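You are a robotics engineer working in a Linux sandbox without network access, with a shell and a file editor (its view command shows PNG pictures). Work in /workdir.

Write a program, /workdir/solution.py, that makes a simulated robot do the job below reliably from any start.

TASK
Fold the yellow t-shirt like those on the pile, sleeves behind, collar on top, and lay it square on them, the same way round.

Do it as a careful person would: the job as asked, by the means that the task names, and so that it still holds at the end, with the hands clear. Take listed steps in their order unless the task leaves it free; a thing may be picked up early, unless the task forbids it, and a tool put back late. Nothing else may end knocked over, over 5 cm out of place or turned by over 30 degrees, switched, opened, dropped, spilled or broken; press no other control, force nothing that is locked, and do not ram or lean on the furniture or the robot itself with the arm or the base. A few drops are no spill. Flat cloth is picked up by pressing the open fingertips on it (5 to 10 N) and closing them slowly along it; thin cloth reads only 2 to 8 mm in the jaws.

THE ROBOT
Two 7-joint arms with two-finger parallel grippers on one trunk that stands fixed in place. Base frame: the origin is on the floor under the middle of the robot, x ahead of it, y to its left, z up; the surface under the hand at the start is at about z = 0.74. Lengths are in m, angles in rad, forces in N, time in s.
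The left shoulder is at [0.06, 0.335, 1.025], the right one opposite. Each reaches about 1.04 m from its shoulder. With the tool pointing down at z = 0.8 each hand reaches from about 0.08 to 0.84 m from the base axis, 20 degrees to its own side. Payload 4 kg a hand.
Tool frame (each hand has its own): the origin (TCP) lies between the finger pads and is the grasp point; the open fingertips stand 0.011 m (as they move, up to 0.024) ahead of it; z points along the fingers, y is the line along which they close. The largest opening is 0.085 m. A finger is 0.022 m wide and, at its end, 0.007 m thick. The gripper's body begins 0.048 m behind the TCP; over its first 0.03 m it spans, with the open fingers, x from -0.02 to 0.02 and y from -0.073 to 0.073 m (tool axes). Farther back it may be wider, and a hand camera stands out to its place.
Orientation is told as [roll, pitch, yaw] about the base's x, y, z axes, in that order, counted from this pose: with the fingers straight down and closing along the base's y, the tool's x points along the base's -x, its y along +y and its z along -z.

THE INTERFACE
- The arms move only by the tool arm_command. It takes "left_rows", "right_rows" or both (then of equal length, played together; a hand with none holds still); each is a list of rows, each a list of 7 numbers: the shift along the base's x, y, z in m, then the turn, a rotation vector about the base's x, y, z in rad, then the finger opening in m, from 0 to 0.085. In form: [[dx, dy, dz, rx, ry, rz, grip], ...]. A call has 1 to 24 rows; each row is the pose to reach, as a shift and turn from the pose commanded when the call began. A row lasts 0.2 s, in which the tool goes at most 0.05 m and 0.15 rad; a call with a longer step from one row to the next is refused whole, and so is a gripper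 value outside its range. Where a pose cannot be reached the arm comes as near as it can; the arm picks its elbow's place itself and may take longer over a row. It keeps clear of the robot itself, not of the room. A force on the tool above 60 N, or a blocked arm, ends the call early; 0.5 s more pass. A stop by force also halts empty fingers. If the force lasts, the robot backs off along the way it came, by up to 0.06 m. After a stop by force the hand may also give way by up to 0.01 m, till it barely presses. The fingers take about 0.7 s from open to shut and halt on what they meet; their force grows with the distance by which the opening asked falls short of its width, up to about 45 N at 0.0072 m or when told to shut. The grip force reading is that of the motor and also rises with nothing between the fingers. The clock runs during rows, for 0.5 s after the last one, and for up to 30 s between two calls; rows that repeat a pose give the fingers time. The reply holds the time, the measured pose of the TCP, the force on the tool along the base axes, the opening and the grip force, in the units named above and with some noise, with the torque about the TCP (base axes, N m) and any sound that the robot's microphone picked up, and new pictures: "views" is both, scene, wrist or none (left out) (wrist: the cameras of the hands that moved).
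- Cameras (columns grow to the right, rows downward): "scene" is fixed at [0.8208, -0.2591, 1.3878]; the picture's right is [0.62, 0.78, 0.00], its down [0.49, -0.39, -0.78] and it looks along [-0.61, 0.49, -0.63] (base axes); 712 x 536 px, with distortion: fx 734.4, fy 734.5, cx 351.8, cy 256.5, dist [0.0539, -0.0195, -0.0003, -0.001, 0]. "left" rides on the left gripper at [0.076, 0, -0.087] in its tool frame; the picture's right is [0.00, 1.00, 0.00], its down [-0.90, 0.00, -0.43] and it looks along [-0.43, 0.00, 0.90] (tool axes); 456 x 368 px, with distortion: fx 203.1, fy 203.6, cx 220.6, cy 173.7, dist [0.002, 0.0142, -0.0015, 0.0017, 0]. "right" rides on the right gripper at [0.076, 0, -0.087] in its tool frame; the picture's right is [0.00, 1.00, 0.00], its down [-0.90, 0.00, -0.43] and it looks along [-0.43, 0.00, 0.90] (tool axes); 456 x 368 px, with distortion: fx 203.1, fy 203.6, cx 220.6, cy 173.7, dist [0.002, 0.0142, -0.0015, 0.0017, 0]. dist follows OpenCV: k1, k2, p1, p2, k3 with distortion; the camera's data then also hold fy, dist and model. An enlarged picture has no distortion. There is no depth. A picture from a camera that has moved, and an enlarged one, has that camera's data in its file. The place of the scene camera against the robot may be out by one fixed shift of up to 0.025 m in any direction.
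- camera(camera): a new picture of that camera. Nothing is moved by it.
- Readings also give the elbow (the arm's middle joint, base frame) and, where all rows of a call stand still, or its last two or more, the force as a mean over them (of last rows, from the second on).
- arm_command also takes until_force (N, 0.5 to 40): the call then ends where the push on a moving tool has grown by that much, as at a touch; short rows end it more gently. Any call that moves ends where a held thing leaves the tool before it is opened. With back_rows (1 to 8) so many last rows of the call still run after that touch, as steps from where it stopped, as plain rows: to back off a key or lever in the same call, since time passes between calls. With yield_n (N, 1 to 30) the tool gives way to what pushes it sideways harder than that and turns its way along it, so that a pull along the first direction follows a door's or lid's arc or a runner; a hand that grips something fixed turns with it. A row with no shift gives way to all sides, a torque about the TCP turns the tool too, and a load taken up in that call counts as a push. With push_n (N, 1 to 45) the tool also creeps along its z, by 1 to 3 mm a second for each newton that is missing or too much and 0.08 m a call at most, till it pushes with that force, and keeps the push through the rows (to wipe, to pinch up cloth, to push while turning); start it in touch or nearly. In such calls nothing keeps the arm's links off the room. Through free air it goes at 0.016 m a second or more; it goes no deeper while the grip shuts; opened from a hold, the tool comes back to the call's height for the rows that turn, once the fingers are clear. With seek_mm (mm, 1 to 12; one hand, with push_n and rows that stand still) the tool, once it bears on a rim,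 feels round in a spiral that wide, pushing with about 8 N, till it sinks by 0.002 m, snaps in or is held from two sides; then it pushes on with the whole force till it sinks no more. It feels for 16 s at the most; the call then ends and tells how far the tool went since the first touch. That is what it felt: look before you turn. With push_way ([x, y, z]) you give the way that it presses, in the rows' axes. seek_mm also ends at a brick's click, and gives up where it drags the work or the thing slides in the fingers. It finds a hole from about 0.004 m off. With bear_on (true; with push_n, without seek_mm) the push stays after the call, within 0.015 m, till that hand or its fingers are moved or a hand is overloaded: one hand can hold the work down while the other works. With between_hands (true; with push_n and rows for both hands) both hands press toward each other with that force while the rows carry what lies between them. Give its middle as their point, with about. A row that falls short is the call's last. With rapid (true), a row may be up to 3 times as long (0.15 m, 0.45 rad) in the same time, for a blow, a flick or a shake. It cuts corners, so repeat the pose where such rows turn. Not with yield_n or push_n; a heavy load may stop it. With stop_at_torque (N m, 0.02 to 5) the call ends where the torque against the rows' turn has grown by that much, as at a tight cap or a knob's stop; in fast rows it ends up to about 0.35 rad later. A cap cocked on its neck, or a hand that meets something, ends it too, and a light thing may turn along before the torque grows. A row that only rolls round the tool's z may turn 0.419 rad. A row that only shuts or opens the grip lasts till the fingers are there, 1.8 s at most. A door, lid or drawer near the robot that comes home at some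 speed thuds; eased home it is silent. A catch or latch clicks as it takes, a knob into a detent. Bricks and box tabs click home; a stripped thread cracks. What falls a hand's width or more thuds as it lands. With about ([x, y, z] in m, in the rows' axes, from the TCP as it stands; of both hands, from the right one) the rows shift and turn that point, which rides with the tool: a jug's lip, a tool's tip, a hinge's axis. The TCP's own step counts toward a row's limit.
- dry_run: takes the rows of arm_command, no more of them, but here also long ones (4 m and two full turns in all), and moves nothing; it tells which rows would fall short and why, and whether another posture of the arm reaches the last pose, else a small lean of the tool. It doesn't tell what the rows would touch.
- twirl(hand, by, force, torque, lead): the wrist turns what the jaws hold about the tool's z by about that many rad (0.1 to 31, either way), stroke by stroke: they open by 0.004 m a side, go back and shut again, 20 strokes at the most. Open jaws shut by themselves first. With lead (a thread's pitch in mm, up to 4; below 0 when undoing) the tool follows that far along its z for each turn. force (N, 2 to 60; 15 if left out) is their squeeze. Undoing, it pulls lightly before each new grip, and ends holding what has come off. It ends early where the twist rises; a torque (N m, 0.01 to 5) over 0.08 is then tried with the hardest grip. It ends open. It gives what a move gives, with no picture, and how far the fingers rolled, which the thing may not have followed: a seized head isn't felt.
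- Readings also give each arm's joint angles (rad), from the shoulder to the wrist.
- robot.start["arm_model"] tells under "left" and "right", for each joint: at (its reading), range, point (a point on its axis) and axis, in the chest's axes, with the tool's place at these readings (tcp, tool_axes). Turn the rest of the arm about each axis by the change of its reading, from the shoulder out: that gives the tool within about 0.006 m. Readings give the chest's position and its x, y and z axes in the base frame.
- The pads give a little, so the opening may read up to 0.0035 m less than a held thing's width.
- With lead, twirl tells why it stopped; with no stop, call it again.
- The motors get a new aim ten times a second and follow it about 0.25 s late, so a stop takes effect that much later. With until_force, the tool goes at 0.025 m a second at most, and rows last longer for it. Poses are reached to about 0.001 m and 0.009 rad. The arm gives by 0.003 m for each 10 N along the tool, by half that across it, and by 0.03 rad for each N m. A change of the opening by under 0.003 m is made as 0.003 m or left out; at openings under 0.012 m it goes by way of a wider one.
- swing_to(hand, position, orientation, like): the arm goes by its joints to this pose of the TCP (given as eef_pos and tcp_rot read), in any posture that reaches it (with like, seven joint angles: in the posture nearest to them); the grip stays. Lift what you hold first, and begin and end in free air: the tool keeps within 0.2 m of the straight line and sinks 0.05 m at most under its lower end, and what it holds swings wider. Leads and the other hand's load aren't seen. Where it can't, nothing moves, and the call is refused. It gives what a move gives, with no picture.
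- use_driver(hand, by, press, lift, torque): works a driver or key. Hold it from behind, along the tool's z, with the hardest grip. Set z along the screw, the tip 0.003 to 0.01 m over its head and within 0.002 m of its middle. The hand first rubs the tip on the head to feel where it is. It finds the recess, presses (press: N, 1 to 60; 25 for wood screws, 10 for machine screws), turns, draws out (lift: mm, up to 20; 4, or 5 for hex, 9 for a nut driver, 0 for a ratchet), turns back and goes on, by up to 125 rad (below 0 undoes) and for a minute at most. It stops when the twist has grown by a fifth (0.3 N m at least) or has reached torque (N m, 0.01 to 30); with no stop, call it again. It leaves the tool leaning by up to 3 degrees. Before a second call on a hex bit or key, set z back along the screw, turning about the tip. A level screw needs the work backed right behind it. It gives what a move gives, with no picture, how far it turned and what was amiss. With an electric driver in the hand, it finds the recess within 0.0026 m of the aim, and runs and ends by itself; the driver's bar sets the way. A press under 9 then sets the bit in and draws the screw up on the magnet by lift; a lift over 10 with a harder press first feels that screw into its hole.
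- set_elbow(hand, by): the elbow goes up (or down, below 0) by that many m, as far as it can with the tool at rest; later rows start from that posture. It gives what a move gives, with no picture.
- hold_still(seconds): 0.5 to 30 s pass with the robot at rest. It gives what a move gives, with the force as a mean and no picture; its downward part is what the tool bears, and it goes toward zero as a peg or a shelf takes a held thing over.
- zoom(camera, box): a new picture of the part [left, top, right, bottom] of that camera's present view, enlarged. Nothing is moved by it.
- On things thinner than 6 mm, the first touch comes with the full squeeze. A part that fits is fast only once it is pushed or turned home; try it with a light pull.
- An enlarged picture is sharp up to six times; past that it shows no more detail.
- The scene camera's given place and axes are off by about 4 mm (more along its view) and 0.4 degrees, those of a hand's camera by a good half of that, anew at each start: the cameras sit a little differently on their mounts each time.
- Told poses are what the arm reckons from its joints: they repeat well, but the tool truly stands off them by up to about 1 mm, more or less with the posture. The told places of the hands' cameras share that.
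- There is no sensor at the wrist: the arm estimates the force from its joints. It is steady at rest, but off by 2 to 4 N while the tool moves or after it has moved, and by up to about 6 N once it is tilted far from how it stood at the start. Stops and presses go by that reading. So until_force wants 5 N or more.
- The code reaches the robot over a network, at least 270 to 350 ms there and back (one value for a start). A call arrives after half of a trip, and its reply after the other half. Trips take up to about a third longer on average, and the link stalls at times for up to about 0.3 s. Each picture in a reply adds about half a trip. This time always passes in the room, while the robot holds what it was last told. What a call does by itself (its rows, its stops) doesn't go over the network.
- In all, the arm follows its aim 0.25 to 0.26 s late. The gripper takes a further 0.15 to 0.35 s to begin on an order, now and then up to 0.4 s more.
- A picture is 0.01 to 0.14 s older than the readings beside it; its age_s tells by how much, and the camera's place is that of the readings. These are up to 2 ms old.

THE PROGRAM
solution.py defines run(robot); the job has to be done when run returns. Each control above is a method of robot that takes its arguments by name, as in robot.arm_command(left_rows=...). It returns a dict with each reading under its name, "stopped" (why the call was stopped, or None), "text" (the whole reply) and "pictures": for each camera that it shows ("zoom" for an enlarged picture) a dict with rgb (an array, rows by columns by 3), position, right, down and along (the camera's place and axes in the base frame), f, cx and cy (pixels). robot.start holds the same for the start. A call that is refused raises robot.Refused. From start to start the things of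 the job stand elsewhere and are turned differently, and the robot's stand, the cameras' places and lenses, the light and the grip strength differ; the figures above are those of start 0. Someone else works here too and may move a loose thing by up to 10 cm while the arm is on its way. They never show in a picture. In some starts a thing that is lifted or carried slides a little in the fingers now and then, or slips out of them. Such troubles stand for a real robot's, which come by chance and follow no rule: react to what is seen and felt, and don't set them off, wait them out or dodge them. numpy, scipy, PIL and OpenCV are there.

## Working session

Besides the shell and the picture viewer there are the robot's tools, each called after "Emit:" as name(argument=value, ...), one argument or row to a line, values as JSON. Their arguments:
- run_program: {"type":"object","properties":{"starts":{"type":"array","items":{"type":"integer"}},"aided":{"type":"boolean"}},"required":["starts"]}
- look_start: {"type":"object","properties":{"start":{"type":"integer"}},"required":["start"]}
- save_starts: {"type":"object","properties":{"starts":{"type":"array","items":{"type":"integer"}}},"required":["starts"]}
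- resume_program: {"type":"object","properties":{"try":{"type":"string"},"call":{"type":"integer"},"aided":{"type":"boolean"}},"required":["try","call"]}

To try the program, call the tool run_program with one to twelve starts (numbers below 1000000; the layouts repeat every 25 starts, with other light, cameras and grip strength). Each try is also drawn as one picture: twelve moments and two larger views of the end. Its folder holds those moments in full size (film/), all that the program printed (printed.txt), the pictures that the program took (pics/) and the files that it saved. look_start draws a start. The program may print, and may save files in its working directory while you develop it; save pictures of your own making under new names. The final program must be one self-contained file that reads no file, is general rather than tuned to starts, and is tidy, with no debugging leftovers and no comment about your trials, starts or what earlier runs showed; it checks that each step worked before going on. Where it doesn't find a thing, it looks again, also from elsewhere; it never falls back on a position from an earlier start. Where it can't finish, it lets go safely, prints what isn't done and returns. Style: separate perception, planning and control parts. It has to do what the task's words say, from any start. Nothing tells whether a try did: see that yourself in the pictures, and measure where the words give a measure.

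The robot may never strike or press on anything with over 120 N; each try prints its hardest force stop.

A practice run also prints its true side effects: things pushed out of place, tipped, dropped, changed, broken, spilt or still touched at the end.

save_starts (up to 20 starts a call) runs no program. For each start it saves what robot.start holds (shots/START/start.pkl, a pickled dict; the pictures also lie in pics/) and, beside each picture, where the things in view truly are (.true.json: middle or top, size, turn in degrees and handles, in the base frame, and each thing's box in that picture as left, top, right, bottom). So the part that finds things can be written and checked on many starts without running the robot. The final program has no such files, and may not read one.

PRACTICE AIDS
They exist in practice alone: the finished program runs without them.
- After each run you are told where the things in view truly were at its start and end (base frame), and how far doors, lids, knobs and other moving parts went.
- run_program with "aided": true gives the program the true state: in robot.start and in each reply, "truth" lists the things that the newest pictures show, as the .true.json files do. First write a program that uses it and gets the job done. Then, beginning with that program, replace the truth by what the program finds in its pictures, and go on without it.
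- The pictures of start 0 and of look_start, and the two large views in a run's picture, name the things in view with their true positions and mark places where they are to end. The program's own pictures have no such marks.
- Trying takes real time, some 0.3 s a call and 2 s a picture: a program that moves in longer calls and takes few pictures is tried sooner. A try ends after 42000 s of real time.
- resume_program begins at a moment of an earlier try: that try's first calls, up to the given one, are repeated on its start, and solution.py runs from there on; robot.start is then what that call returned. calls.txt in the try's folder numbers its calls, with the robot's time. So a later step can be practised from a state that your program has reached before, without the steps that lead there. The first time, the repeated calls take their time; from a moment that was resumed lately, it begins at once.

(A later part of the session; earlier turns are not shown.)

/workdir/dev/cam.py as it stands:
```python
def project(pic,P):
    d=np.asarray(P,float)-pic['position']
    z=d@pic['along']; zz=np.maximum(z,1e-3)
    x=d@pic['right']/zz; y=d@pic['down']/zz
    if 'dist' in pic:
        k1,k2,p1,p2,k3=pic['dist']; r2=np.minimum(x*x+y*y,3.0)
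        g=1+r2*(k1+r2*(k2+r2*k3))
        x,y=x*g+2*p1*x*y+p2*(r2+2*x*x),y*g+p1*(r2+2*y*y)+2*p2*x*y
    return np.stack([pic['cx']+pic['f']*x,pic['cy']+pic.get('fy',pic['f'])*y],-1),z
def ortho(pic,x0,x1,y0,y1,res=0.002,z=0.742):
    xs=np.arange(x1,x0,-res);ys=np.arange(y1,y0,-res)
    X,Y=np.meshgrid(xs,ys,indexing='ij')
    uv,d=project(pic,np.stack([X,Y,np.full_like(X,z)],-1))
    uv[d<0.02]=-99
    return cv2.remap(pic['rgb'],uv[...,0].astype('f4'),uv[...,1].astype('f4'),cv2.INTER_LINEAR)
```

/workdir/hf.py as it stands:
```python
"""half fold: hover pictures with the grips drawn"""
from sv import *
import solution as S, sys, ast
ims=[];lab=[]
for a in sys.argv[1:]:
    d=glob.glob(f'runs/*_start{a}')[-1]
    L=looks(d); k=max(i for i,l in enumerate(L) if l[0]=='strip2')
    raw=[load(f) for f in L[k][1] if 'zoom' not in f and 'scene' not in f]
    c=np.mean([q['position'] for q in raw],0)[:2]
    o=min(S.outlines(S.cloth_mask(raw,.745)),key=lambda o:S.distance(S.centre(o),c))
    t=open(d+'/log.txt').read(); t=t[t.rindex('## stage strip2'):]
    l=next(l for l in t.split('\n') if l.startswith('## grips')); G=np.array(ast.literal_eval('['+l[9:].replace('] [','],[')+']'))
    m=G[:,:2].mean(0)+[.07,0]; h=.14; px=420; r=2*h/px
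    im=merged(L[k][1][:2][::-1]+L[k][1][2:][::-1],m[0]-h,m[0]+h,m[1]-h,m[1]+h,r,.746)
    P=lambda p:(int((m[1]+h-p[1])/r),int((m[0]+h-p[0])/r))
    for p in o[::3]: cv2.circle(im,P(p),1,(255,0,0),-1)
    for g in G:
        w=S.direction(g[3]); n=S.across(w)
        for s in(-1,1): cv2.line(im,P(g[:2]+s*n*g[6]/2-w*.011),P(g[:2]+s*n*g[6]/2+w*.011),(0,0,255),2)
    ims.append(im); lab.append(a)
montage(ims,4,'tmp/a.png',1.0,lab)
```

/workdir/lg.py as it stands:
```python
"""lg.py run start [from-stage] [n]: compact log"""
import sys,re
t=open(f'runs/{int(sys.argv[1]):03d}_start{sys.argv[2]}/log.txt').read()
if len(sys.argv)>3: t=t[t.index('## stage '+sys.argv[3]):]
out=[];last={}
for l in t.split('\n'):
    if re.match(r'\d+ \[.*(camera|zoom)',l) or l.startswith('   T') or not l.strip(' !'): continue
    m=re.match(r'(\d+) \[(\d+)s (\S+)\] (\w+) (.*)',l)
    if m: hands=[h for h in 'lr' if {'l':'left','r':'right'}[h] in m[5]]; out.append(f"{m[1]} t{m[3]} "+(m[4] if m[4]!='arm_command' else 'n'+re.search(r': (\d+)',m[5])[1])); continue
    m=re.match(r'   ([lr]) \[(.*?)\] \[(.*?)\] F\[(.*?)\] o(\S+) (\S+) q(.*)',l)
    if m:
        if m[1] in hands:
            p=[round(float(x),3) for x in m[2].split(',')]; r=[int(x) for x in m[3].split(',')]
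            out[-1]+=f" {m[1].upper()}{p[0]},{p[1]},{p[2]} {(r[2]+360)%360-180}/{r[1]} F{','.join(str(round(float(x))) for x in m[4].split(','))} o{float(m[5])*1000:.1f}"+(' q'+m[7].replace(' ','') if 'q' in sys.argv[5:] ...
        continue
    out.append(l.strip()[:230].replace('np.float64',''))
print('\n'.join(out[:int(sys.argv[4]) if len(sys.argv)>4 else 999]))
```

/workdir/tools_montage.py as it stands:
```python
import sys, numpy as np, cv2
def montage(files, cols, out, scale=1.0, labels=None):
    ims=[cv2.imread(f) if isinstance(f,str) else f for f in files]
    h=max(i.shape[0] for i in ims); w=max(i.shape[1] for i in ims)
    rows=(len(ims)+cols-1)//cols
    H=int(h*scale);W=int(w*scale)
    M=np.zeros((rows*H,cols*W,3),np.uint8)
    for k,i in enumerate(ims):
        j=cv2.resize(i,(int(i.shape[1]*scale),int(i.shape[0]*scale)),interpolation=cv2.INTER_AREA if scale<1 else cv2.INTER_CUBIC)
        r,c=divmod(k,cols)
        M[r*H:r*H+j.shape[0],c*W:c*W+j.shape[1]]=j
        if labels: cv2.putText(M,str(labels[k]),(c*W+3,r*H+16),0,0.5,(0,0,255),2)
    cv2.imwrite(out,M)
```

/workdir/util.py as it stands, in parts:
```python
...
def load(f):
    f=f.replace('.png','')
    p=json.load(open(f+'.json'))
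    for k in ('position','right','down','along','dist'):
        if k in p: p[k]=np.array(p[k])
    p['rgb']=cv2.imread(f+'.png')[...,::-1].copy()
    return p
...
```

View /workdir/tmp/a.png

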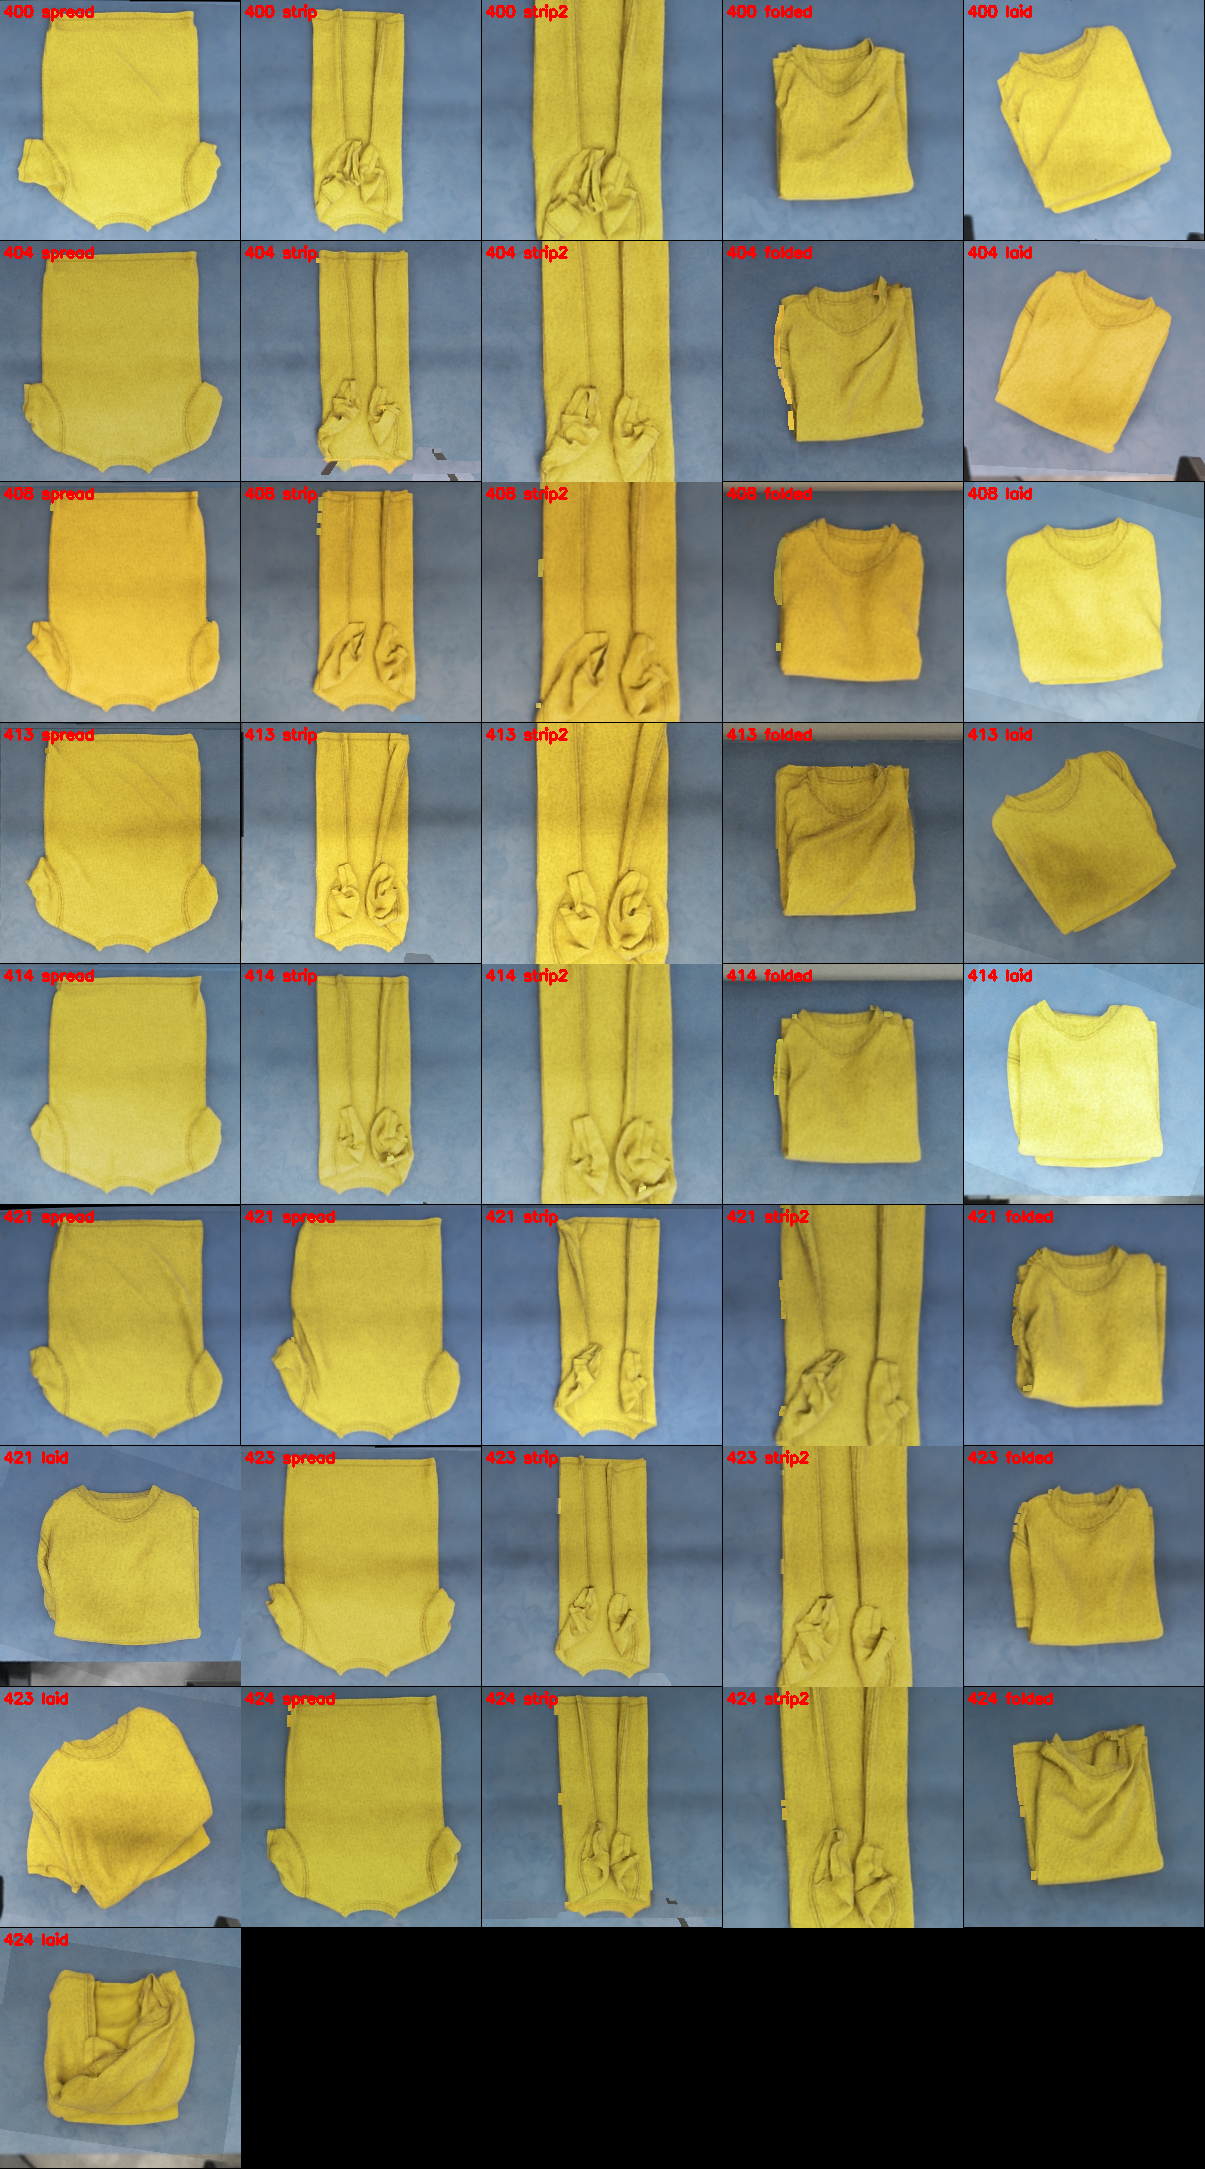

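```bash
cd /workdir; for d in runs/003_start0 runs/004_start0 runs/012_start100 runs/010_start3 runs/019_start400 runs/019_start408 runs/017_start300; do echo $d; grep -E '^[0-9]+ \[' $d/log.txt | sed -n '1p;$p' | cut -c1-60; done; python - <<'E'
import pickle
for d in ('runs/019_start400','runs/019_start413','runs/019_start408'):
    c=pickle.load(open(d+'/calls.pkl','rb')); last=None
    print(d,[(x[4],round(x[2].get('clock',0)),round(x[3]/60)) for k,x in enumerate(c) if k==0 or x[4]!=c[k-1][4]])
E
cat sl.py; cat util.py
```

```text
runs/003_start0
runs/004_start0
runs/012_start100
1 [56s 66.2] arm_command {'left_rows': 8, 'right_rows': 8}
20 [571s None] camera {'camera': 'left'}
runs/010_start3
1 [23s 8.3] swing_to {'hand': 'left', 'position': [0.4948236
37 [298s None] dry_run {'left_rows': 3, 'right_rows': 3}
runs/019_start400
1 [20s 8.0] swing_to {'hand': 'right', 'position': [0.494823
135 [6245s 293.7] arm_command {'left_rows': 2, 'right_rows':
runs/019_start408
1 [20s 7.7] swing_to {'hand': 'right', 'position': [0.494823
132 [5959s 279.9] arm_command {'left_rows': 4, 'right_rows':
runs/017_start300
1 [18s 7.4] swing_to {'hand': 'right', 'position': [0.494823
136 [6583s 308.9] arm_command {'left_rows': 2, 'right_rows':
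runs/019_start400 [('survey', 8, 0), ('pile', 20, 1), ('heap', 32, 2), ('hover', 38, 2), ('opened', 63, 24), ('hover', 68, 24), ('spread', 96, 41), ('hover', 104, 41), ('side', 132, 51), ('hover', 141, 52), ('strip', 169, 63), ('strip2', 194, 67), ('hover', 207, 68), ('folded', 222, 74), ('pile', 228, 75), ('hover', 233, 75), ('laid', 259, 98), ('patted', 282, 104)]
runs/019_start413 [('survey', 8, 0), ('pile', 22, 1), ('heap', 36, 2), ('hover', 43, 2), ('opened', 69, 24), ('hover', 75, 24), ('spread', 104, 43), ('hover', 114, 44), ('side', 142, 55), ('hover', 150, 55), ('strip', 176, 66), ('strip2', 203, 71), ('hover', 217, 71), ('folded', 232, 79), ('pile', 239, 79), ('hover', 258, 80), ('laid', 292, 105), ('back', 334, 111), ('patted', 338, 111)]
runs/019_start408 [('survey', 8, 0), ('pile', 20, 1), ('heap', 32, 2), ('hover', 37, 2), ('opened', 62, 24), ('hover', 68, 24), ('spread', 92, 39), ('hover', 101, 40), ('side', 131, 51), ('hover', 138, 52), ('strip', 165, 62), ('strip2', 191, 67), ('hover', 205, 67), ('folded', 219, 74), ('pile', 226, 75), ('hover', 232, 75), ('laid', 260, 96), ('patted', 276, 99)]
from sv import *
import solution as S, sys, ast
def outline(F):
    raw=[load(f) for f in F if 'zoom' not in f and 'scene' not in f][:2]; c=np.mean([q['position'] for q in raw],0)[:2]
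    return min(S.outlines(S.cloth_mask(raw,.745)),key=lambda o:S.distance(S.centre(o),c))
rows=[]
for r in sys.argv[1:]:
  for d in sorted(glob.glob(f'runs/{int(r):03d}_*')):
    L=looks(d); N=[l[0] for l in L]
    if 'strip' not in N: continue
    ks=N.index('strip'); k=max(i for i in range(ks) if N[i]=='spread')
    calls=pickle.load(open(d+'/calls.pkl','rb'))
    T={}
    for c in calls:
        if c[0]=='camera' and c[2].get('truth'):
            t=[t for t in c[2]['truth'] if t['name']=='yellow t-shirt']
            if t and not ('strip' in T and c[4] in('spread','strip')): T[c[4]]=t[0]
    a=S.measure_shirt(outline(L[k][1]),(1,0)); b=S.measure_shirt(outline(L[ks][1]),(1,0))
    for side in(1,-1):
        u,v=a.frame.local(a.outline).T; v=v*side
        p=a.frame.local(S.tip(a.outline[u<.24],side*a.frame.left,.01))*[1,side]
        C=[a.frame.local(c[:2])*[1,side] for c in T['spread']['own_corners'][2:]]; i=int(np.argmax([c[1] for c in C]))
        c2=b.frame.local(T['strip']['own_corners'][2+i][:2])*[1,side]
        v09=v[abs(u-.09)<.004].max(); u14=u[abs(v-.14)<.004].min()
        U,W=b.frame.local(b.outline).T; W=W*side; j=np.argmax(W-U)
        rows.append((C[i][1],f"{d[5:8]}:{d.split('start')[1]:>3} {'LR'[side<0]} pinch {p[0]:.3f},{p[1]:.3f} cuff {C[i][0]:.3f},{C[i][1]:.3f} v09 {v09:.3f} u14 {u14:.3f} -> cuff {c2[0]:.3f},{c2[1]:+.3f} corner {U[j]:.3f},{W[j]:.3f} max {W[U<.12].max():.3f} waist {W[abs(U-.17)<.01].max():.3f}"))
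for _,l in sorted(rows): print(l)
import json,glob,os,pickle,numpy as np,cv2
exec(open('/workdir/dev/cam.py').read())
from tools_montage import montage
def load(f):
    f=f.replace('.png','')
    p=json.load(open(f+'.json'))
    for k in ('position','right','down','along','dist'):
        if k in p: p[k]=np.array(p[k])
    p['rgb']=cv2.imread(f+'.png')[...,::-1].copy()
    return p
def run_dir(n): return glob.glob(f'/workdir/runs/{int(n):03d}_*')[0]grep: runs/003_start0/log.txt: No such file or directory
grep: runs/004_start0/log.txt: No such file or directory
```

```bash
cd /workdir; timeout 550 python sl.py 11 15 17 19 2>&1 | sort -k1,1 -k2,2 | tail -100
```

```text
011:100 L pinch 0.141,0.216 cuff 0.131,0.206 v09 0.192 u14 0.051 -> cuff 0.104,+0.038 corner 0.021,0.083 max 0.099 waist 0.091
011:100 R pinch 0.117,0.202 cuff 0.143,0.190 v09 0.206 u14 0.043 -> cuff 0.110,+0.047 corner 0.015,0.079 max 0.089 waist 0.091
011:103 L pinch 0.148,0.190 cuff 0.151,0.158 v09 0.184 u14 0.046 -> cuff 0.139,+0.059 corner 0.037,0.112 max 0.113 waist 0.102
011:103 R pinch 0.154,0.193 cuff 0.153,0.177 v09 0.190 u14 0.040 -> cuff 0.145,+0.025 corner 0.001,0.056 max 0.079 waist 0.078
011:105 L pinch 0.110,0.217 cuff 0.101,0.216 v09 0.206 u14 0.045 -> cuff 0.115,-0.026 corner 0.020,0.097 max 0.104 waist 0.095
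011:105 R pinch 0.116,0.209 cuff 0.136,0.180 v09 0.216 u14 0.037 -> cuff 0.130,+0.029 corner 0.020,0.087 max 0.098 waist 0.101
011:106 L pinch 0.145,0.225 cuff 0.152,0.205 v09 0.199 u14 0.048 -> cuff 0.149,+0.028 corner 0.022,0.085 max 0.104 waist 0.100
011:106 R pinch 0.125,0.191 cuff 0.139,0.173 v09 0.193 u14 0.046 -> cuff 0.146,+0.057 corner 0.018,0.077 max 0.099 waist 0.107
011:108 L pinch 0.167,0.208 cuff 0.158,0.184 v09 0.192 u14 0.051 -> cuff 0.118,+0.142 corner 0.018,0.081 max 0.156 waist 0.138
011:108 R pinch 0.126,0.195 cuff 0.143,0.178 v09 0.196 u14 0.045 -> cuff 0.124,+0.130 corner 0.014,0.083 max 0.133 waist 0.126
011:110 L pinch 0.154,0.212 cuff 0.165,0.177 v09 0.171 u14 0.064 -> cuff 0.156,+0.048 corner 0.024,0.096 max 0.119 waist 0.108
011:110 R pinch 0.159,0.192 cuff 0.143,0.169 v09 0.191 u14 0.044 -> cuff 0.129,+0.049 corner 0.018,0.085 max 0.089 waist 0.082
011:113 L pinch 0.176,0.201 cuff 0.143,0.167 v09 0.191 u14 0.043 -> cuff 0.142,+0.167 corner 0.070,0.182 max 0.197 waist 0.212
011:113 R pinch 0.146,0.217 cuff 0.147,0.203 v09 0.199 u14 0.041 -> cuff 0.150,+0.203 corner 0.060,0.166 max 0.217 waist 0.226
011:116 L pinch 0.138,0.205 cuff 0.131,0.180 v09 0.203 u14 0.045 -> cuff 0.103,+0.041 corner 0.025,0.102 max 0.106 waist 0.098
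011:116 R pinch 0.135,0.196 cuff 0.148,0.174 v09 0.199 u14 0.041 -> cuff 0.118,+0.055 corner 0.002,0.073 max 0.095 waist 0.091
011:118 L pinch 0.148,0.205 cuff 0.144,0.185 v09 0.187 u14 0.042 -> cuff 0.139,+0.105 corner 0.017,0.090 max 0.110 waist 0.109
011:118 R pinch 0.135,0.198 cuff 0.143,0.182 v09 0.199 u14 0.042 -> cuff 0.116,+0.142 corner 0.015,0.091 max 0.151 waist 0.132
011:121 L pinch 0.128,0.209 cuff 0.141,0.198 v09 0.190 u14 0.049 -> cuff 0.115,+0.116 corner 0.010,0.057 max 0.123 waist 0.129
011:121 R pinch 0.134,0.193 cuff 0.142,0.170 v09 0.194 u14 0.043 -> cuff 0.114,+0.122 corner 0.008,0.073 max 0.133 waist 0.115
011:123 L pinch 0.168,0.194 cuff 0.174,0.162 v09 0.166 u14 0.060 -> cuff 0.165,+0.067 corner 0.031,0.107 max 0.115 waist 0.113
011:123 R pinch 0.151,0.192 cuff 0.146,0.168 v09 0.188 u14 0.046 -> cuff 0.167,+0.021 corner 0.002,0.054 max 0.066 waist 0.073
011:124 L pinch 0.134,0.220 cuff 0.137,0.213 v09 0.196 u14 0.056 -> cuff 0.114,+0.008 corner 0.021,0.094 max 0.103 waist 0.096
011:124 R pinch 0.147,0.194 cuff 0.142,0.171 v09 0.188 u14 0.042 -> cuff 0.129,+0.039 corner 0.021,0.086 max 0.095 waist 0.085
015:200 L pinch 0.154,0.213 cuff 0.165,0.181 v09 0.166 u14 0.067 -> cuff 0.146,+0.113 corner 0.016,0.086 max 0.116 waist 0.136
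015:200 R pinch 0.158,0.202 cuff 0.152,0.172 v09 0.190 u14 0.043 -> cuff 0.146,+0.056 corner 0.004,0.060 max 0.079 waist 0.083
015:203 L pinch 0.147,0.212 cuff 0.133,0.171 v09 0.192 u14 0.041 -> cuff 0.128,+0.054 corner 0.036,0.128 max 0.130 waist 0.106
015:203 R pinch 0.161,0.212 cuff 0.135,0.179 v09 0.200 u14 0.043 -> cuff 0.119,+0.022 corner 0.020,0.087 max 0.089 waist 0.081
015:205 L pinch 0.166,0.207 cuff 0.150,0.175 v09 0.190 u14 0.047 -> cuff 0.135,+0.067 corner 0.029,0.098 max 0.101 waist 0.101
015:205 R pinch 0.143,0.210 cuff 0.141,0.187 v09 0.210 u14 0.039 -> cuff 0.126,+0.098 corner 0.022,0.099 max 0.110 waist 0.108
015:206 L pinch 0.118,0.226 cuff 0.109,0.231 v09 0.204 u14 0.054 -> cuff 0.097,+0.024 corner 0.034,0.104 max 0.113 waist 0.106
015:206 R pinch 0.128,0.203 cuff 0.132,0.188 v09 0.204 u14 0.044 -> cuff 0.120,+0.036 corner 0.010,0.076 max 0.095 waist 0.094
015:208 L pinch 0.155,0.206 cuff 0.134,0.164 v09 0.193 u14 0.043 -> cuff 0.112,+0.081 corner 0.026,0.093 max 0.104 waist 0.101
015:208 R pinch 0.163,0.192 cuff 0.140,0.165 v09 0.193 u14 0.041 -> cuff 0.129,+0.076 corner 0.001,0.057 max 0.098 waist 0.098
015:210 L pinch 0.175,0.202 cuff 0.169,0.167 v09 0.170 u14 0.063 -> cuff 0.152,+0.080 corner 0.026,0.104 max 0.118 waist 0.116
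015:210 R pinch 0.124,0.189 cuff 0.130,0.170 v09 0.192 u14 0.047 -> cuff 0.105,+0.074 corner 0.018,0.083 max 0.093 waist 0.091
015:213 L pinch 0.145,0.199 cuff 0.149,0.170 v09 0.193 u14 0.050 -> cuff 0.140,+0.054 corner 0.019,0.087 max 0.102 waist 0.104
015:213 R pinch 0.138,0.193 cuff 0.145,0.173 v09 0.193 u14 0.044 -> cuff 0.132,+0.064 corner 0.019,0.089 max 0.098 waist 0.097
015:216 L pinch 0.167,0.204 cuff 0.145,0.165 v09 0.183 u14 0.046 -> cuff 0.124,+0.074 corner 0.021,0.098 max 0.100 waist 0.100
015:216 R pinch 0.141,0.198 cuff 0.148,0.177 v09 0.197 u14 0.044 -> cuff 0.134,+0.054 corner 0.017,0.087 max 0.087 waist 0.077
015:219 L pinch 0.157,0.215 cuff 0.150,0.186 v09 0.188 u14 0.046 -> cuff 0.140,+0.008 corner 0.019,0.093 max 0.096 waist 0.092
015:219 R pinch 0.166,0.204 cuff 0.138,0.178 v09 0.198 u14 0.044 -> cuff 0.144,+0.054 corner 0.012,0.075 max 0.080 waist 0.080
015:223 L pinch 0.154,0.205 cuff 0.153,0.171 v09 0.191 u14 0.045 -> cuff 0.125,+0.073 corner 0.022,0.092 max 0.096 waist 0.100
015:223 R pinch 0.128,0.190 cuff 0.143,0.200 v09 0.180 u14 0.047 -> cuff 0.142,+0.071 corner 0.018,0.094 max 0.110 waist 0.106
015:224 L pinch 0.123,0.227 cuff 0.111,0.233 v09 0.203 u14 0.044 -> cuff 0.123,+0.080 corner 0.026,0.104 max 0.115 waist 0.115
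015:224 R pinch 0.118,0.198 cuff 0.124,0.179 v09 0.199 u14 0.042 -> cuff 0.113,+0.049 corner 0.022,0.094 max 0.099 waist 0.085
017:300 L pinch 0.143,0.203 cuff 0.150,0.181 v09 0.184 u14 0.055 -> cuff 0.124,+0.058 corner 0.040,0.105 max 0.120 waist 0.111
017:300 R pinch 0.166,0.205 cuff 0.145,0.159 v09 0.188 u14 0.041 -> cuff 0.143,+0.098 corner 0.024,0.116 max 0.123 waist 0.117
017:303 L pinch 0.168,0.221 cuff 0.148,0.177 v09 0.200 u14 0.044 -> cuff 0.156,+0.061 corner 0.026,0.093 max 0.119 waist 0.108
017:303 R pinch 0.162,0.199 cuff 0.144,0.166 v09 0.192 u14 0.046 -> cuff 0.140,+0.071 corner 0.018,0.093 max 0.115 waist 0.106
017:305 L pinch 0.142,0.200 cuff 0.139,0.182 v09 0.179 u14 0.062 -> cuff 0.137,+0.045 corner 0.029,0.099 max 0.104 waist 0.101
017:305 R pinch 0.137,0.214 cuff 0.139,0.205 v09 0.211 u14 0.044 -> cuff 0.128,+0.031 corner 0.017,0.084 max 0.093 waist 0.096
017:306 L pinch 0.140,0.220 cuff 0.141,0.209 v09 0.189 u14 0.052 -> cuff 0.145,+0.030 corner 0.023,0.091 max 0.099 waist 0.094
017:306 R pinch 0.158,0.210 cuff 0.146,0.171 v09 0.201 u14 0.044 -> cuff 0.132,+0.071 corner 0.028,0.121 max 0.121 waist 0.108
017:313 L pinch 0.152,0.202 cuff 0.155,0.205 v09 0.171 u14 0.062 -> cuff 0.131,+0.035 corner 0.045,0.110 max 0.122 waist 0.110
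017:313 R pinch 0.152,0.191 cuff 0.139,0.170 v09 0.193 u14 0.046 -> cuff 0.119,+0.086 corner 0.025,0.106 max 0.120 waist 0.114
017:314 L pinch 0.154,0.199 cuff 0.135,0.207 v09 0.176 u14 0.056 -> cuff 0.128,+0.053 corner 0.022,0.101 max 0.117 waist 0.116
017:314 R pinch 0.149,0.211 cuff 0.146,0.191 v09 0.206 u14 0.038 -> cuff 0.128,+0.042 corner 0.022,0.103 max 0.109 waist 0.102
017:316 L pinch 0.177,0.207 cuff 0.150,0.169 v09 0.188 u14 0.052 -> cuff 0.148,+0.083 corner 0.047,0.131 max 0.134 waist 0.119
017:316 R pinch 0.127,0.189 cuff 0.141,0.168 v09 0.196 u14 0.044 -> cuff 0.114,+0.089 corner 0.022,0.099 max 0.104 waist 0.102
017:321 L pinch 0.170,0.212 cuff 0.155,0.172 v09 0.193 u14 0.043 -> cuff 0.145,+0.075 corner 0.026,0.107 max 0.109 waist 0.107
017:321 R pinch 0.150,0.202 cuff 0.134,0.166 v09 0.197 u14 0.039 -> cuff 0.119,+0.034 corner 0.020,0.087 max 0.091 waist 0.083
017:323 L pinch 0.145,0.203 cuff 0.146,0.181 v09 0.204 u14 0.047 -> cuff 0.127,+0.079 corner 0.035,0.108 max 0.113 waist 0.110
017:323 R pinch 0.156,0.198 cuff 0.150,0.163 v09 0.172 u14 0.049 -> cuff 0.160,+0.072 corner 0.027,0.102 max 0.115 waist 0.112
017:324 L pinch 0.132,0.202 cuff 0.128,0.184 v09 0.200 u14 0.047 -> cuff 0.118,+0.067 corner 0.033,0.119 max 0.123 waist 0.107
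017:324 R pinch 0.145,0.204 cuff 0.151,0.189 v09 0.190 u14 0.043 -> cuff 0.148,+0.056 corner 0.033,0.115 max 0.116 waist 0.105
019:400 L pinch 0.135,0.229 cuff 0.127,0.224 v09 0.170 u14 0.059 -> cuff 0.113,+0.007 corner 0.021,0.088 max 0.105 waist 0.104
019:400 R pinch 0.148,0.203 cuff 0.139,0.157 v09 0.196 u14 0.039 -> cuff 0.135,+0.041 corner 0.021,0.092 max 0.095 waist 0.092
019:404 L pinch 0.165,0.217 cuff 0.133,0.206 v09 0.203 u14 0.044 -> cuff 0.157,+0.056 corner 0.027,0.100 max 0.128 waist 0.103
019:404 R pinch 0.158,0.202 cuff 0.134,0.158 v09 0.188 u14 0.042 -> cuff 0.130,+0.052 corner 0.023,0.092 max 0.095 waist 0.088
019:405 L pinch 0.154,0.201 cuff 0.136,0.179 v09 0.167 u14 0.056 -> cuff 0.163,+0.056 corner 0.032,0.108 max 0.108 waist 0.097
019:405 R pinch 0.166,0.217 cuff 0.145,0.195 v09 0.212 u14 0.038 -> cuff 0.134,+0.039 corner 0.019,0.104 max 0.108 waist 0.099
019:408 L pinch 0.141,0.210 cuff 0.142,0.188 v09 0.179 u14 0.046 -> cuff 0.128,+0.030 corner 0.021,0.094 max 0.111 waist 0.098
019:408 R pinch 0.144,0.193 cuff 0.144,0.176 v09 0.197 u14 0.040 -> cuff 0.124,+0.081 corner 0.023,0.106 max 0.111 waist 0.106
019:410 L pinch 0.123,0.201 cuff 0.129,0.196 v09 0.153 u14 0.068 -> cuff 0.120,+0.030 corner 0.046,0.112 max 0.128 waist 0.112
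019:410 R pinch 0.109,0.201 cuff 0.143,0.184 v09 0.209 u14 0.036 -> cuff 0.126,+0.072 corner 0.013,0.085 max 0.096 waist 0.094
019:413 L pinch 0.153,0.201 cuff 0.156,0.170 v09 0.186 u14 0.051 -> cuff 0.132,+0.061 corner 0.033,0.109 max 0.111 waist 0.109
019:413 R pinch 0.128,0.201 cuff 0.142,0.182 v09 0.202 u14 0.039 -> cuff 0.130,+0.062 corner 0.019,0.082 max 0.096 waist 0.095
019:414 L pinch 0.137,0.203 cuff 0.136,0.177 v09 0.193 u14 0.044 -> cuff 0.120,+0.032 corner 0.019,0.090 max 0.090 waist 0.090
019:414 R pinch 0.129,0.189 cuff 0.132,0.161 v09 0.195 u14 0.044 -> cuff 0.119,+0.085 corner 0.019,0.096 max 0.111 waist 0.104
019:421 L pinch 0.171,0.197 cuff 0.171,0.166 v09 0.168 u14 0.057 -> cuff 0.168,+0.069 corner 0.008,0.073 max 0.120 waist 0.103
019:421 R pinch 0.140,0.184 cuff 0.141,0.165 v09 0.186 u14 0.049 -> cuff 0.111,+0.070 corner 0.014,0.085 max 0.096 waist 0.091
019:423 L pinch 0.164,0.201 cuff 0.151,0.162 v09 0.181 u14 0.058 -> cuff 0.149,+0.069 corner 0.025,0.091 max 0.117 waist 0.104
019:423 R pinch 0.158,0.197 cuff 0.142,0.159 v09 0.191 u14 0.042 -> cuff 0.125,+0.060 corner 0.019,0.093 max 0.097 waist 0.093
019:424 L pinch 0.168,0.213 cuff 0.144,0.180 v09 0.197 u14 0.046 -> cuff 0.134,+0.036 corner 0.018,0.088 max 0.101 waist 0.094
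019:424 R pinch 0.156,0.193 cuff 0.149,0.164 v09 0.183 u14 0.042 -> cuff 0.132,+0.062 corner 0.022,0.094 max 0.101 waist 0.093
```

```bash
cd /workdir; python sf.py 404 421 423 408 400 410 424 414
```

```text
(no output)
```

View /workdir/tmp/a.png

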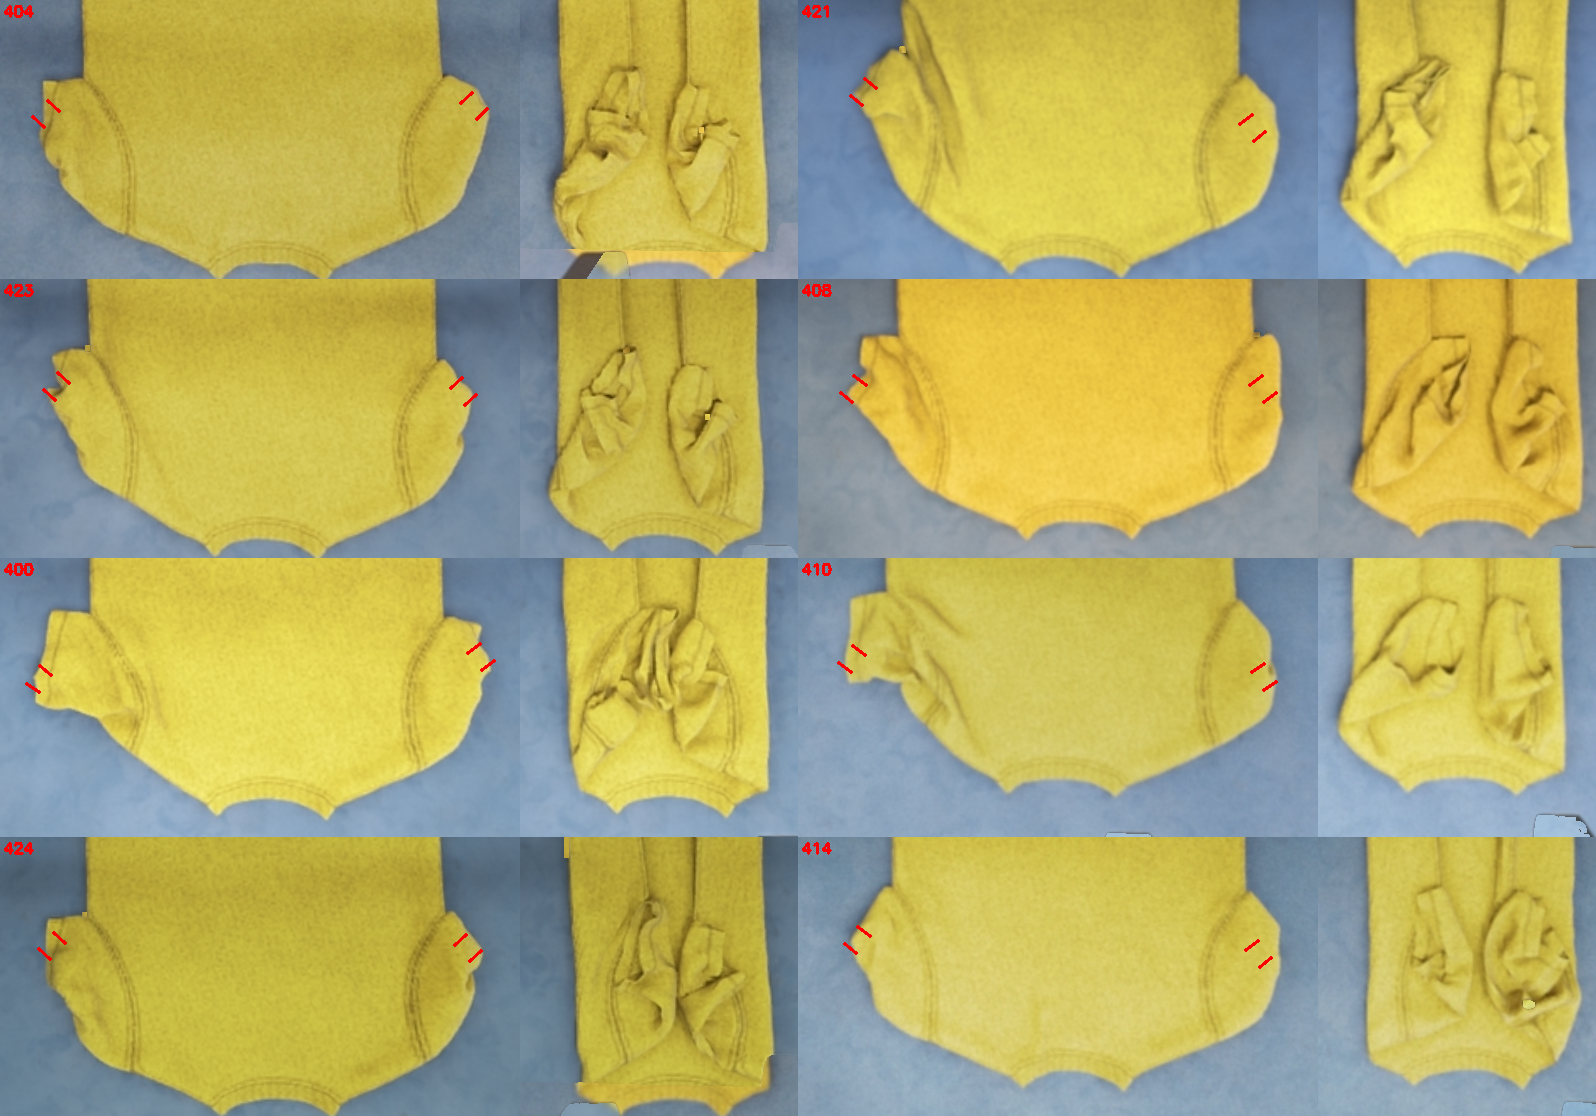

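```bash
cd /workdir; python lg.py 19 424 strip2 26 q; python lg.py 19 414 strip2 22 q; python hf.py 424 414 400 404 413 408 423 421
```

```text
## stage strip2
89 t194.2 n9 L0.598,0.168,1.239 0/18 F1,-2,1 o85.1 q[0.4,0.4,0.2,0.7,-0.1,1.7,-0.2] R0.598,-0.172,1.239 0/18 F-1,1,-1 o85.1 q[-0.1,0.7,-1.3,0.7,-2.2,-1.9,2.5]
## stage hover
## grips [0.446, 0.071, 0.763, 91.996, -0.0, 0.0, 0.04] [0.452, -0.093, 0.763, -88.004, 0.0, -0.0, 0.04]
94 t200.4 n12 L0.446,0.07,0.865 92/0 F0,-2,0 o40.3 q[0.9,0.6,0.4,1.7,-0.3,0.9,-1.9] R0.452,-0.093,0.863 -88/0 F2,-1,2 o39.9 q[0.0,0.7,-0.8,1.7,-2.5,-1.0,0.5]
## moved 0 1001
## moved 0 1004
97 t203.3 n5 L0.447,0.072,0.766 92/0 F1,-2,8 o40.9 q[0.8,0.8,0.3,1.8,-0.4,0.6,-1.8] R0.453,-0.093,0.766 -88/0 F0,0,7 o40.3 q[0.1,0.9,-0.7,1.8,-2.4,-0.8,0.4]
## press {'left': 8.3, 'right': 5.4}
98 t204.9 n1 L0.449,0.071,0.768 92/0 F2,-1,9 o2.1 q[0.8,0.8,0.3,1.8,-0.4,0.6,-1.8] R0.454,-0.093,0.768 -88/0 F1,-2,9 o3.2 q[0.1,0.9,-0.7,1.8,-2.4,-0.8,0.4]
99 t208.9 n14 L0.87,0.087,0.777 90/-9 F0,0,2 o1.8 q[0.4,1.3,0.3,0.7,-0.5,0.7,-1.7] R0.877,-0.078,0.779 -86/-8 F-1,0,1 o3.2 q[0.1,1.3,-0.7,0.7,-2.2,-0.8,1.0]
100 t212.0 n10 L0.918,0.089,0.885 88/-12 F-1,-1,0 o34.7 q[0.4,1.2,0.3,0.7,-0.5,0.6,-1.7] R0.924,-0.078,0.885 -84/-10 F1,1,0 o35.3 q[0.1,1.2,-0.7,0.7,-2.2,-0.6,0.9]
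## stage folded
## unwind right [0.096, 1.232, -0.693, 0.684, -2.222, -0.635, 0.939]
101 t216.4 n14 R0.461,-0.193,0.968 19/30 F0,0,-2 o35.3 q[-0.8,0.4,-1.4,2.2,-2.2,-0.5,2.2]
102 t224.9 swing_to R0.465,-0.193,1.0 19/15 F3,2,1 o35.3 q[0.1,0.2,-0.2,1.9,0.1,0.8,-0.0]
103 t228.9 n12 L0.613,0.171,1.238 1/20 F1,-1,2 o84.7 q[0.4,0.4,0.1,0.7,-0.0,1.6,-0.3] R0.614,-0.171,1.239 0/20 F0,0,0 o84.7 q[0.3,0.5,-0.1,0.7,0.2,1.6,-0.3]
## collar 1.172 [-0.058, 0.01]
## packet 0.226 0.202 0.938 0.005 1.172 [0.055, 0.01]
## stage pile
110 t235.4 n8 L0.416,0.42,1.17 0/12 F0,-2,1 o84.7 q[-0.0,-0.0,0.3,1.5,-0.1,1.5,0.3] R0.473,-0.49,1.138 -10/24 F1,-1,0 o84.7 q[-0.3,0.0,0.1,1.6,-0.1,1.1,0.3]
## push [0.601, -0.636, 0.758, -89.0, -0.105, 5.999, 0.085] [-0.008, 0.02]
113 t240.2 n11 R0.601,-0.661,0.933 -89/-6 F0,-1,0 o84.7 q[-0.5,1.0,0.4,0.7,-0.4,1.6,-0.8]
114 t243.0 n9 R0.594,-0.637,0.762 -89/-6 F0,-1,0 o84.7 q[-0.4,1.1,0.3,1.1,-0.4,1.1,-0.7]
115 t245.4 n4 R0.594,-0.637,0.911 -89/-6 F1,-1,1 o84.7 q[-0.4,0.9,0.4,0.9,-0.4,1.4,-0.8]
## stage pile
## stage strip2
## unwind right [0.789, 1.127, -0.565, 2.016, 1.834, 1.791, -2.957]
88 t196.6 n9 R0.462,-0.055,0.968 35/30 F0,1,1 o39.7 q[-0.4,0.7,-1.5,2.0,1.3,0.9,-1.1]
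89 t202.9 swing_to R0.465,-0.052,0.999 35/15 F-1,0,0 o39.7 q[0.5,0.3,-0.1,1.7,0.1,0.9,-0.0]
90 t205.7 n6 L0.522,0.176,1.241 0/12 F-3,0,0 o84.9 q[0.3,0.3,-0.1,0.8,0.1,1.8,-0.4] R0.523,-0.166,1.24 0/12 F0,0,1 o85.3 q[0.4,0.3,0.0,0.8,0.1,1.8,-0.4]
## stage hover
## grips [0.37, 0.08, 0.763, 90.61, -0.0, 0.0, 0.04] [0.376, -0.083, 0.763, -88.816, 0.0, -0.0, 0.04]
95 t211.2 n12 L0.37,0.081,0.862 91/0 F-2,-1,1 o40.3 q[0.7,0.5,0.1,1.9,-0.0,0.7,-2.2] R0.376,-0.084,0.862 -89/0 F-1,0,1 o40.9 q[0.8,0.5,0.2,1.9,-0.1,0.8,-2.1]
## moved 0 1015
## moved 0 1015
98 t214.1 n5 L0.371,0.08,0.766 91/0 F-1,0,9 o40.9 q[0.7,0.7,0.1,2.0,-0.1,0.5,-2.2] R0.376,-0.083,0.766 -89/0 F-2,0,5 o40.9 q[0.8,0.7,0.1,2.0,-0.2,0.5,-2.0]
## press {'left': 8.3, 'right': 4.2}
99 t215.7 n1 L0.373,0.079,0.767 91/0 F1,-2,10 o3.1 q[0.7,0.7,0.1,2.0,-0.1,0.5,-2.2] R0.378,-0.082,0.767 -88/-1 F0,2,11 o3.1 q[0.7,0.7,0.1,2.0,-0.2,0.5,-2.0]
100 t219.4 n14 L0.795,0.09,0.782 90/-5 F-2,0,1 o2.8 q[0.3,1.2,0.1,0.7,-0.1,1.0,-1.8] R0.799,-0.075,0.782 -88/-5 F0,-1,4 o3.1 q[0.4,1.2,0.2,0.7,-0.2,0.9,-1.8]
101 t223.0 n10 L0.841,0.091,0.888 88/-8 F-1,-1,-1 o34.7 q[0.3,1.1,0.1,0.7,-0.1,0.9,-1.8] R0.845,-0.075,0.889 -87/-8 F2,0,1 o35.3 q[0.4,1.1,0.2,0.7,-0.2,0.9,-1.8]
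## stage folded
102 t227.0 n12 L0.61,0.175,1.239 0/18 F0,0,0 o85.3 q[0.2,0.5,-0.2,0.6,0.2,1.7,-0.3] R0.611,-0.167,1.238 -1/20 F0,1,0 o85.3 q[0.3,0.4,-0.0,0.7,0.1,1.6,-0.3]
## collar 2.536 [-0.063, 0.006]
## packet 0.231 0.209 0.925 0.006 2.536 [0.053, 0.006]
## stage pile
109 t233.6 n12 L0.415,0.42,1.169 0/12 F-1,-1,-1 o85.3 q[-0.3,-0.0,0.0,1.5,-0.1,1.5,0.3] R0.277,-0.61,1.138 -23/24 F1,2,2 o85.3 q[-0.2,-0.2,0.7,1.8,-0.1,1.2,0.6]
## push [0.359, -0.772, 0.758, -90.0, -0.0, 6.0, 0.085] [0.0, 0.04]
```

View /workdir/tmp/a.png

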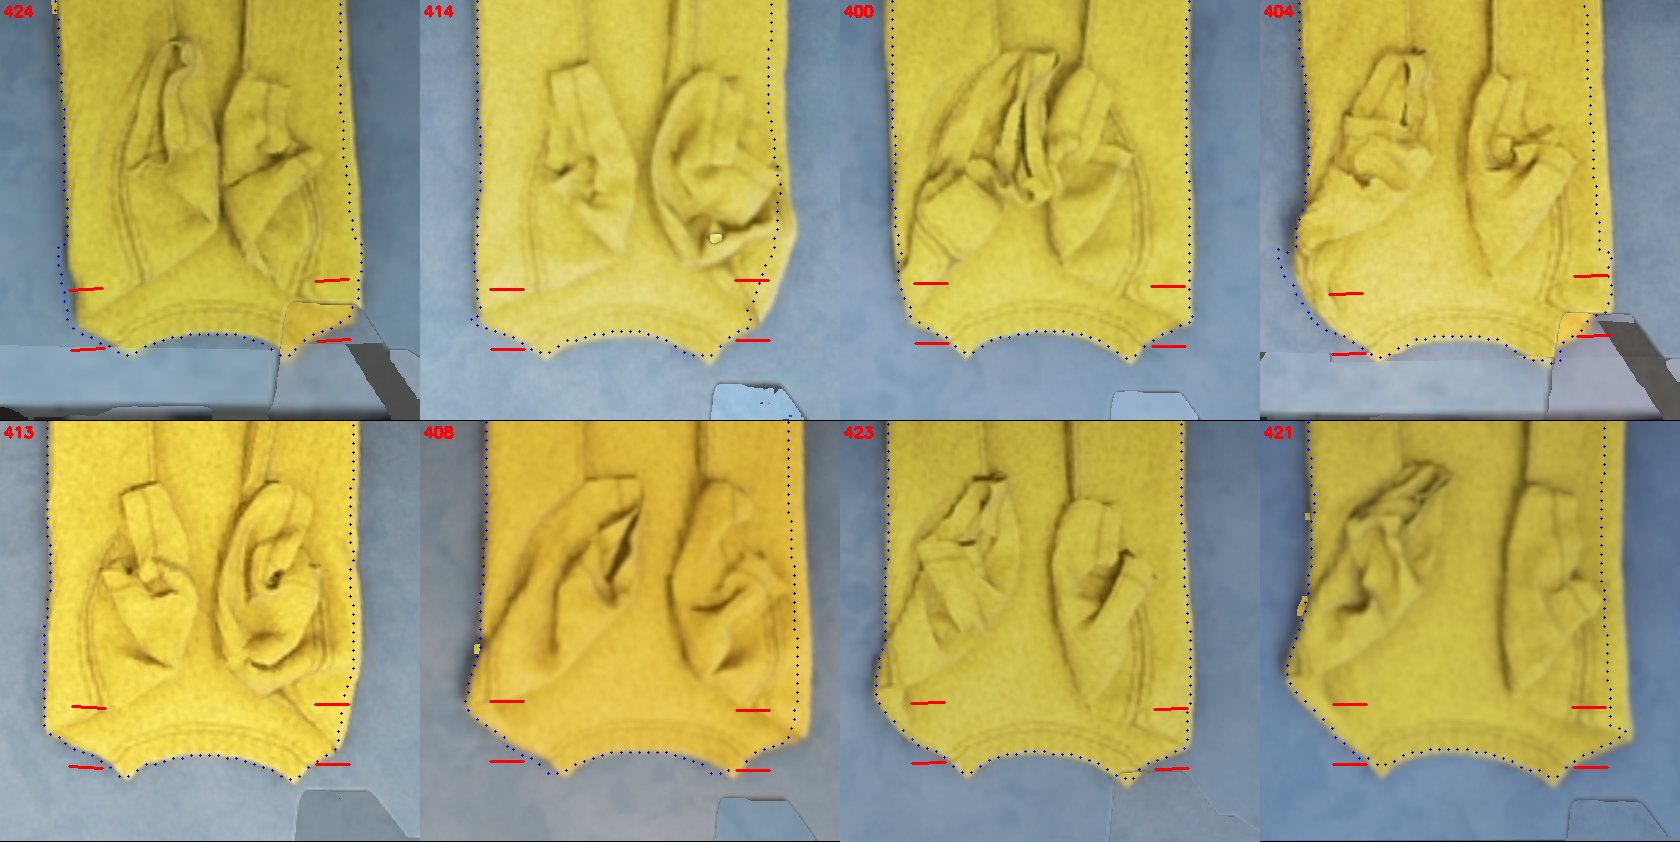

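```bash
cd /workdir; python sv.py 019 'folded' --px 400 --cols 4 --half 0.15; cp tmp/a.png tmp/b.png; python sv.py 017 'folded' --px 400 --cols 4 --half 0.15
```

```text
(no output)
```

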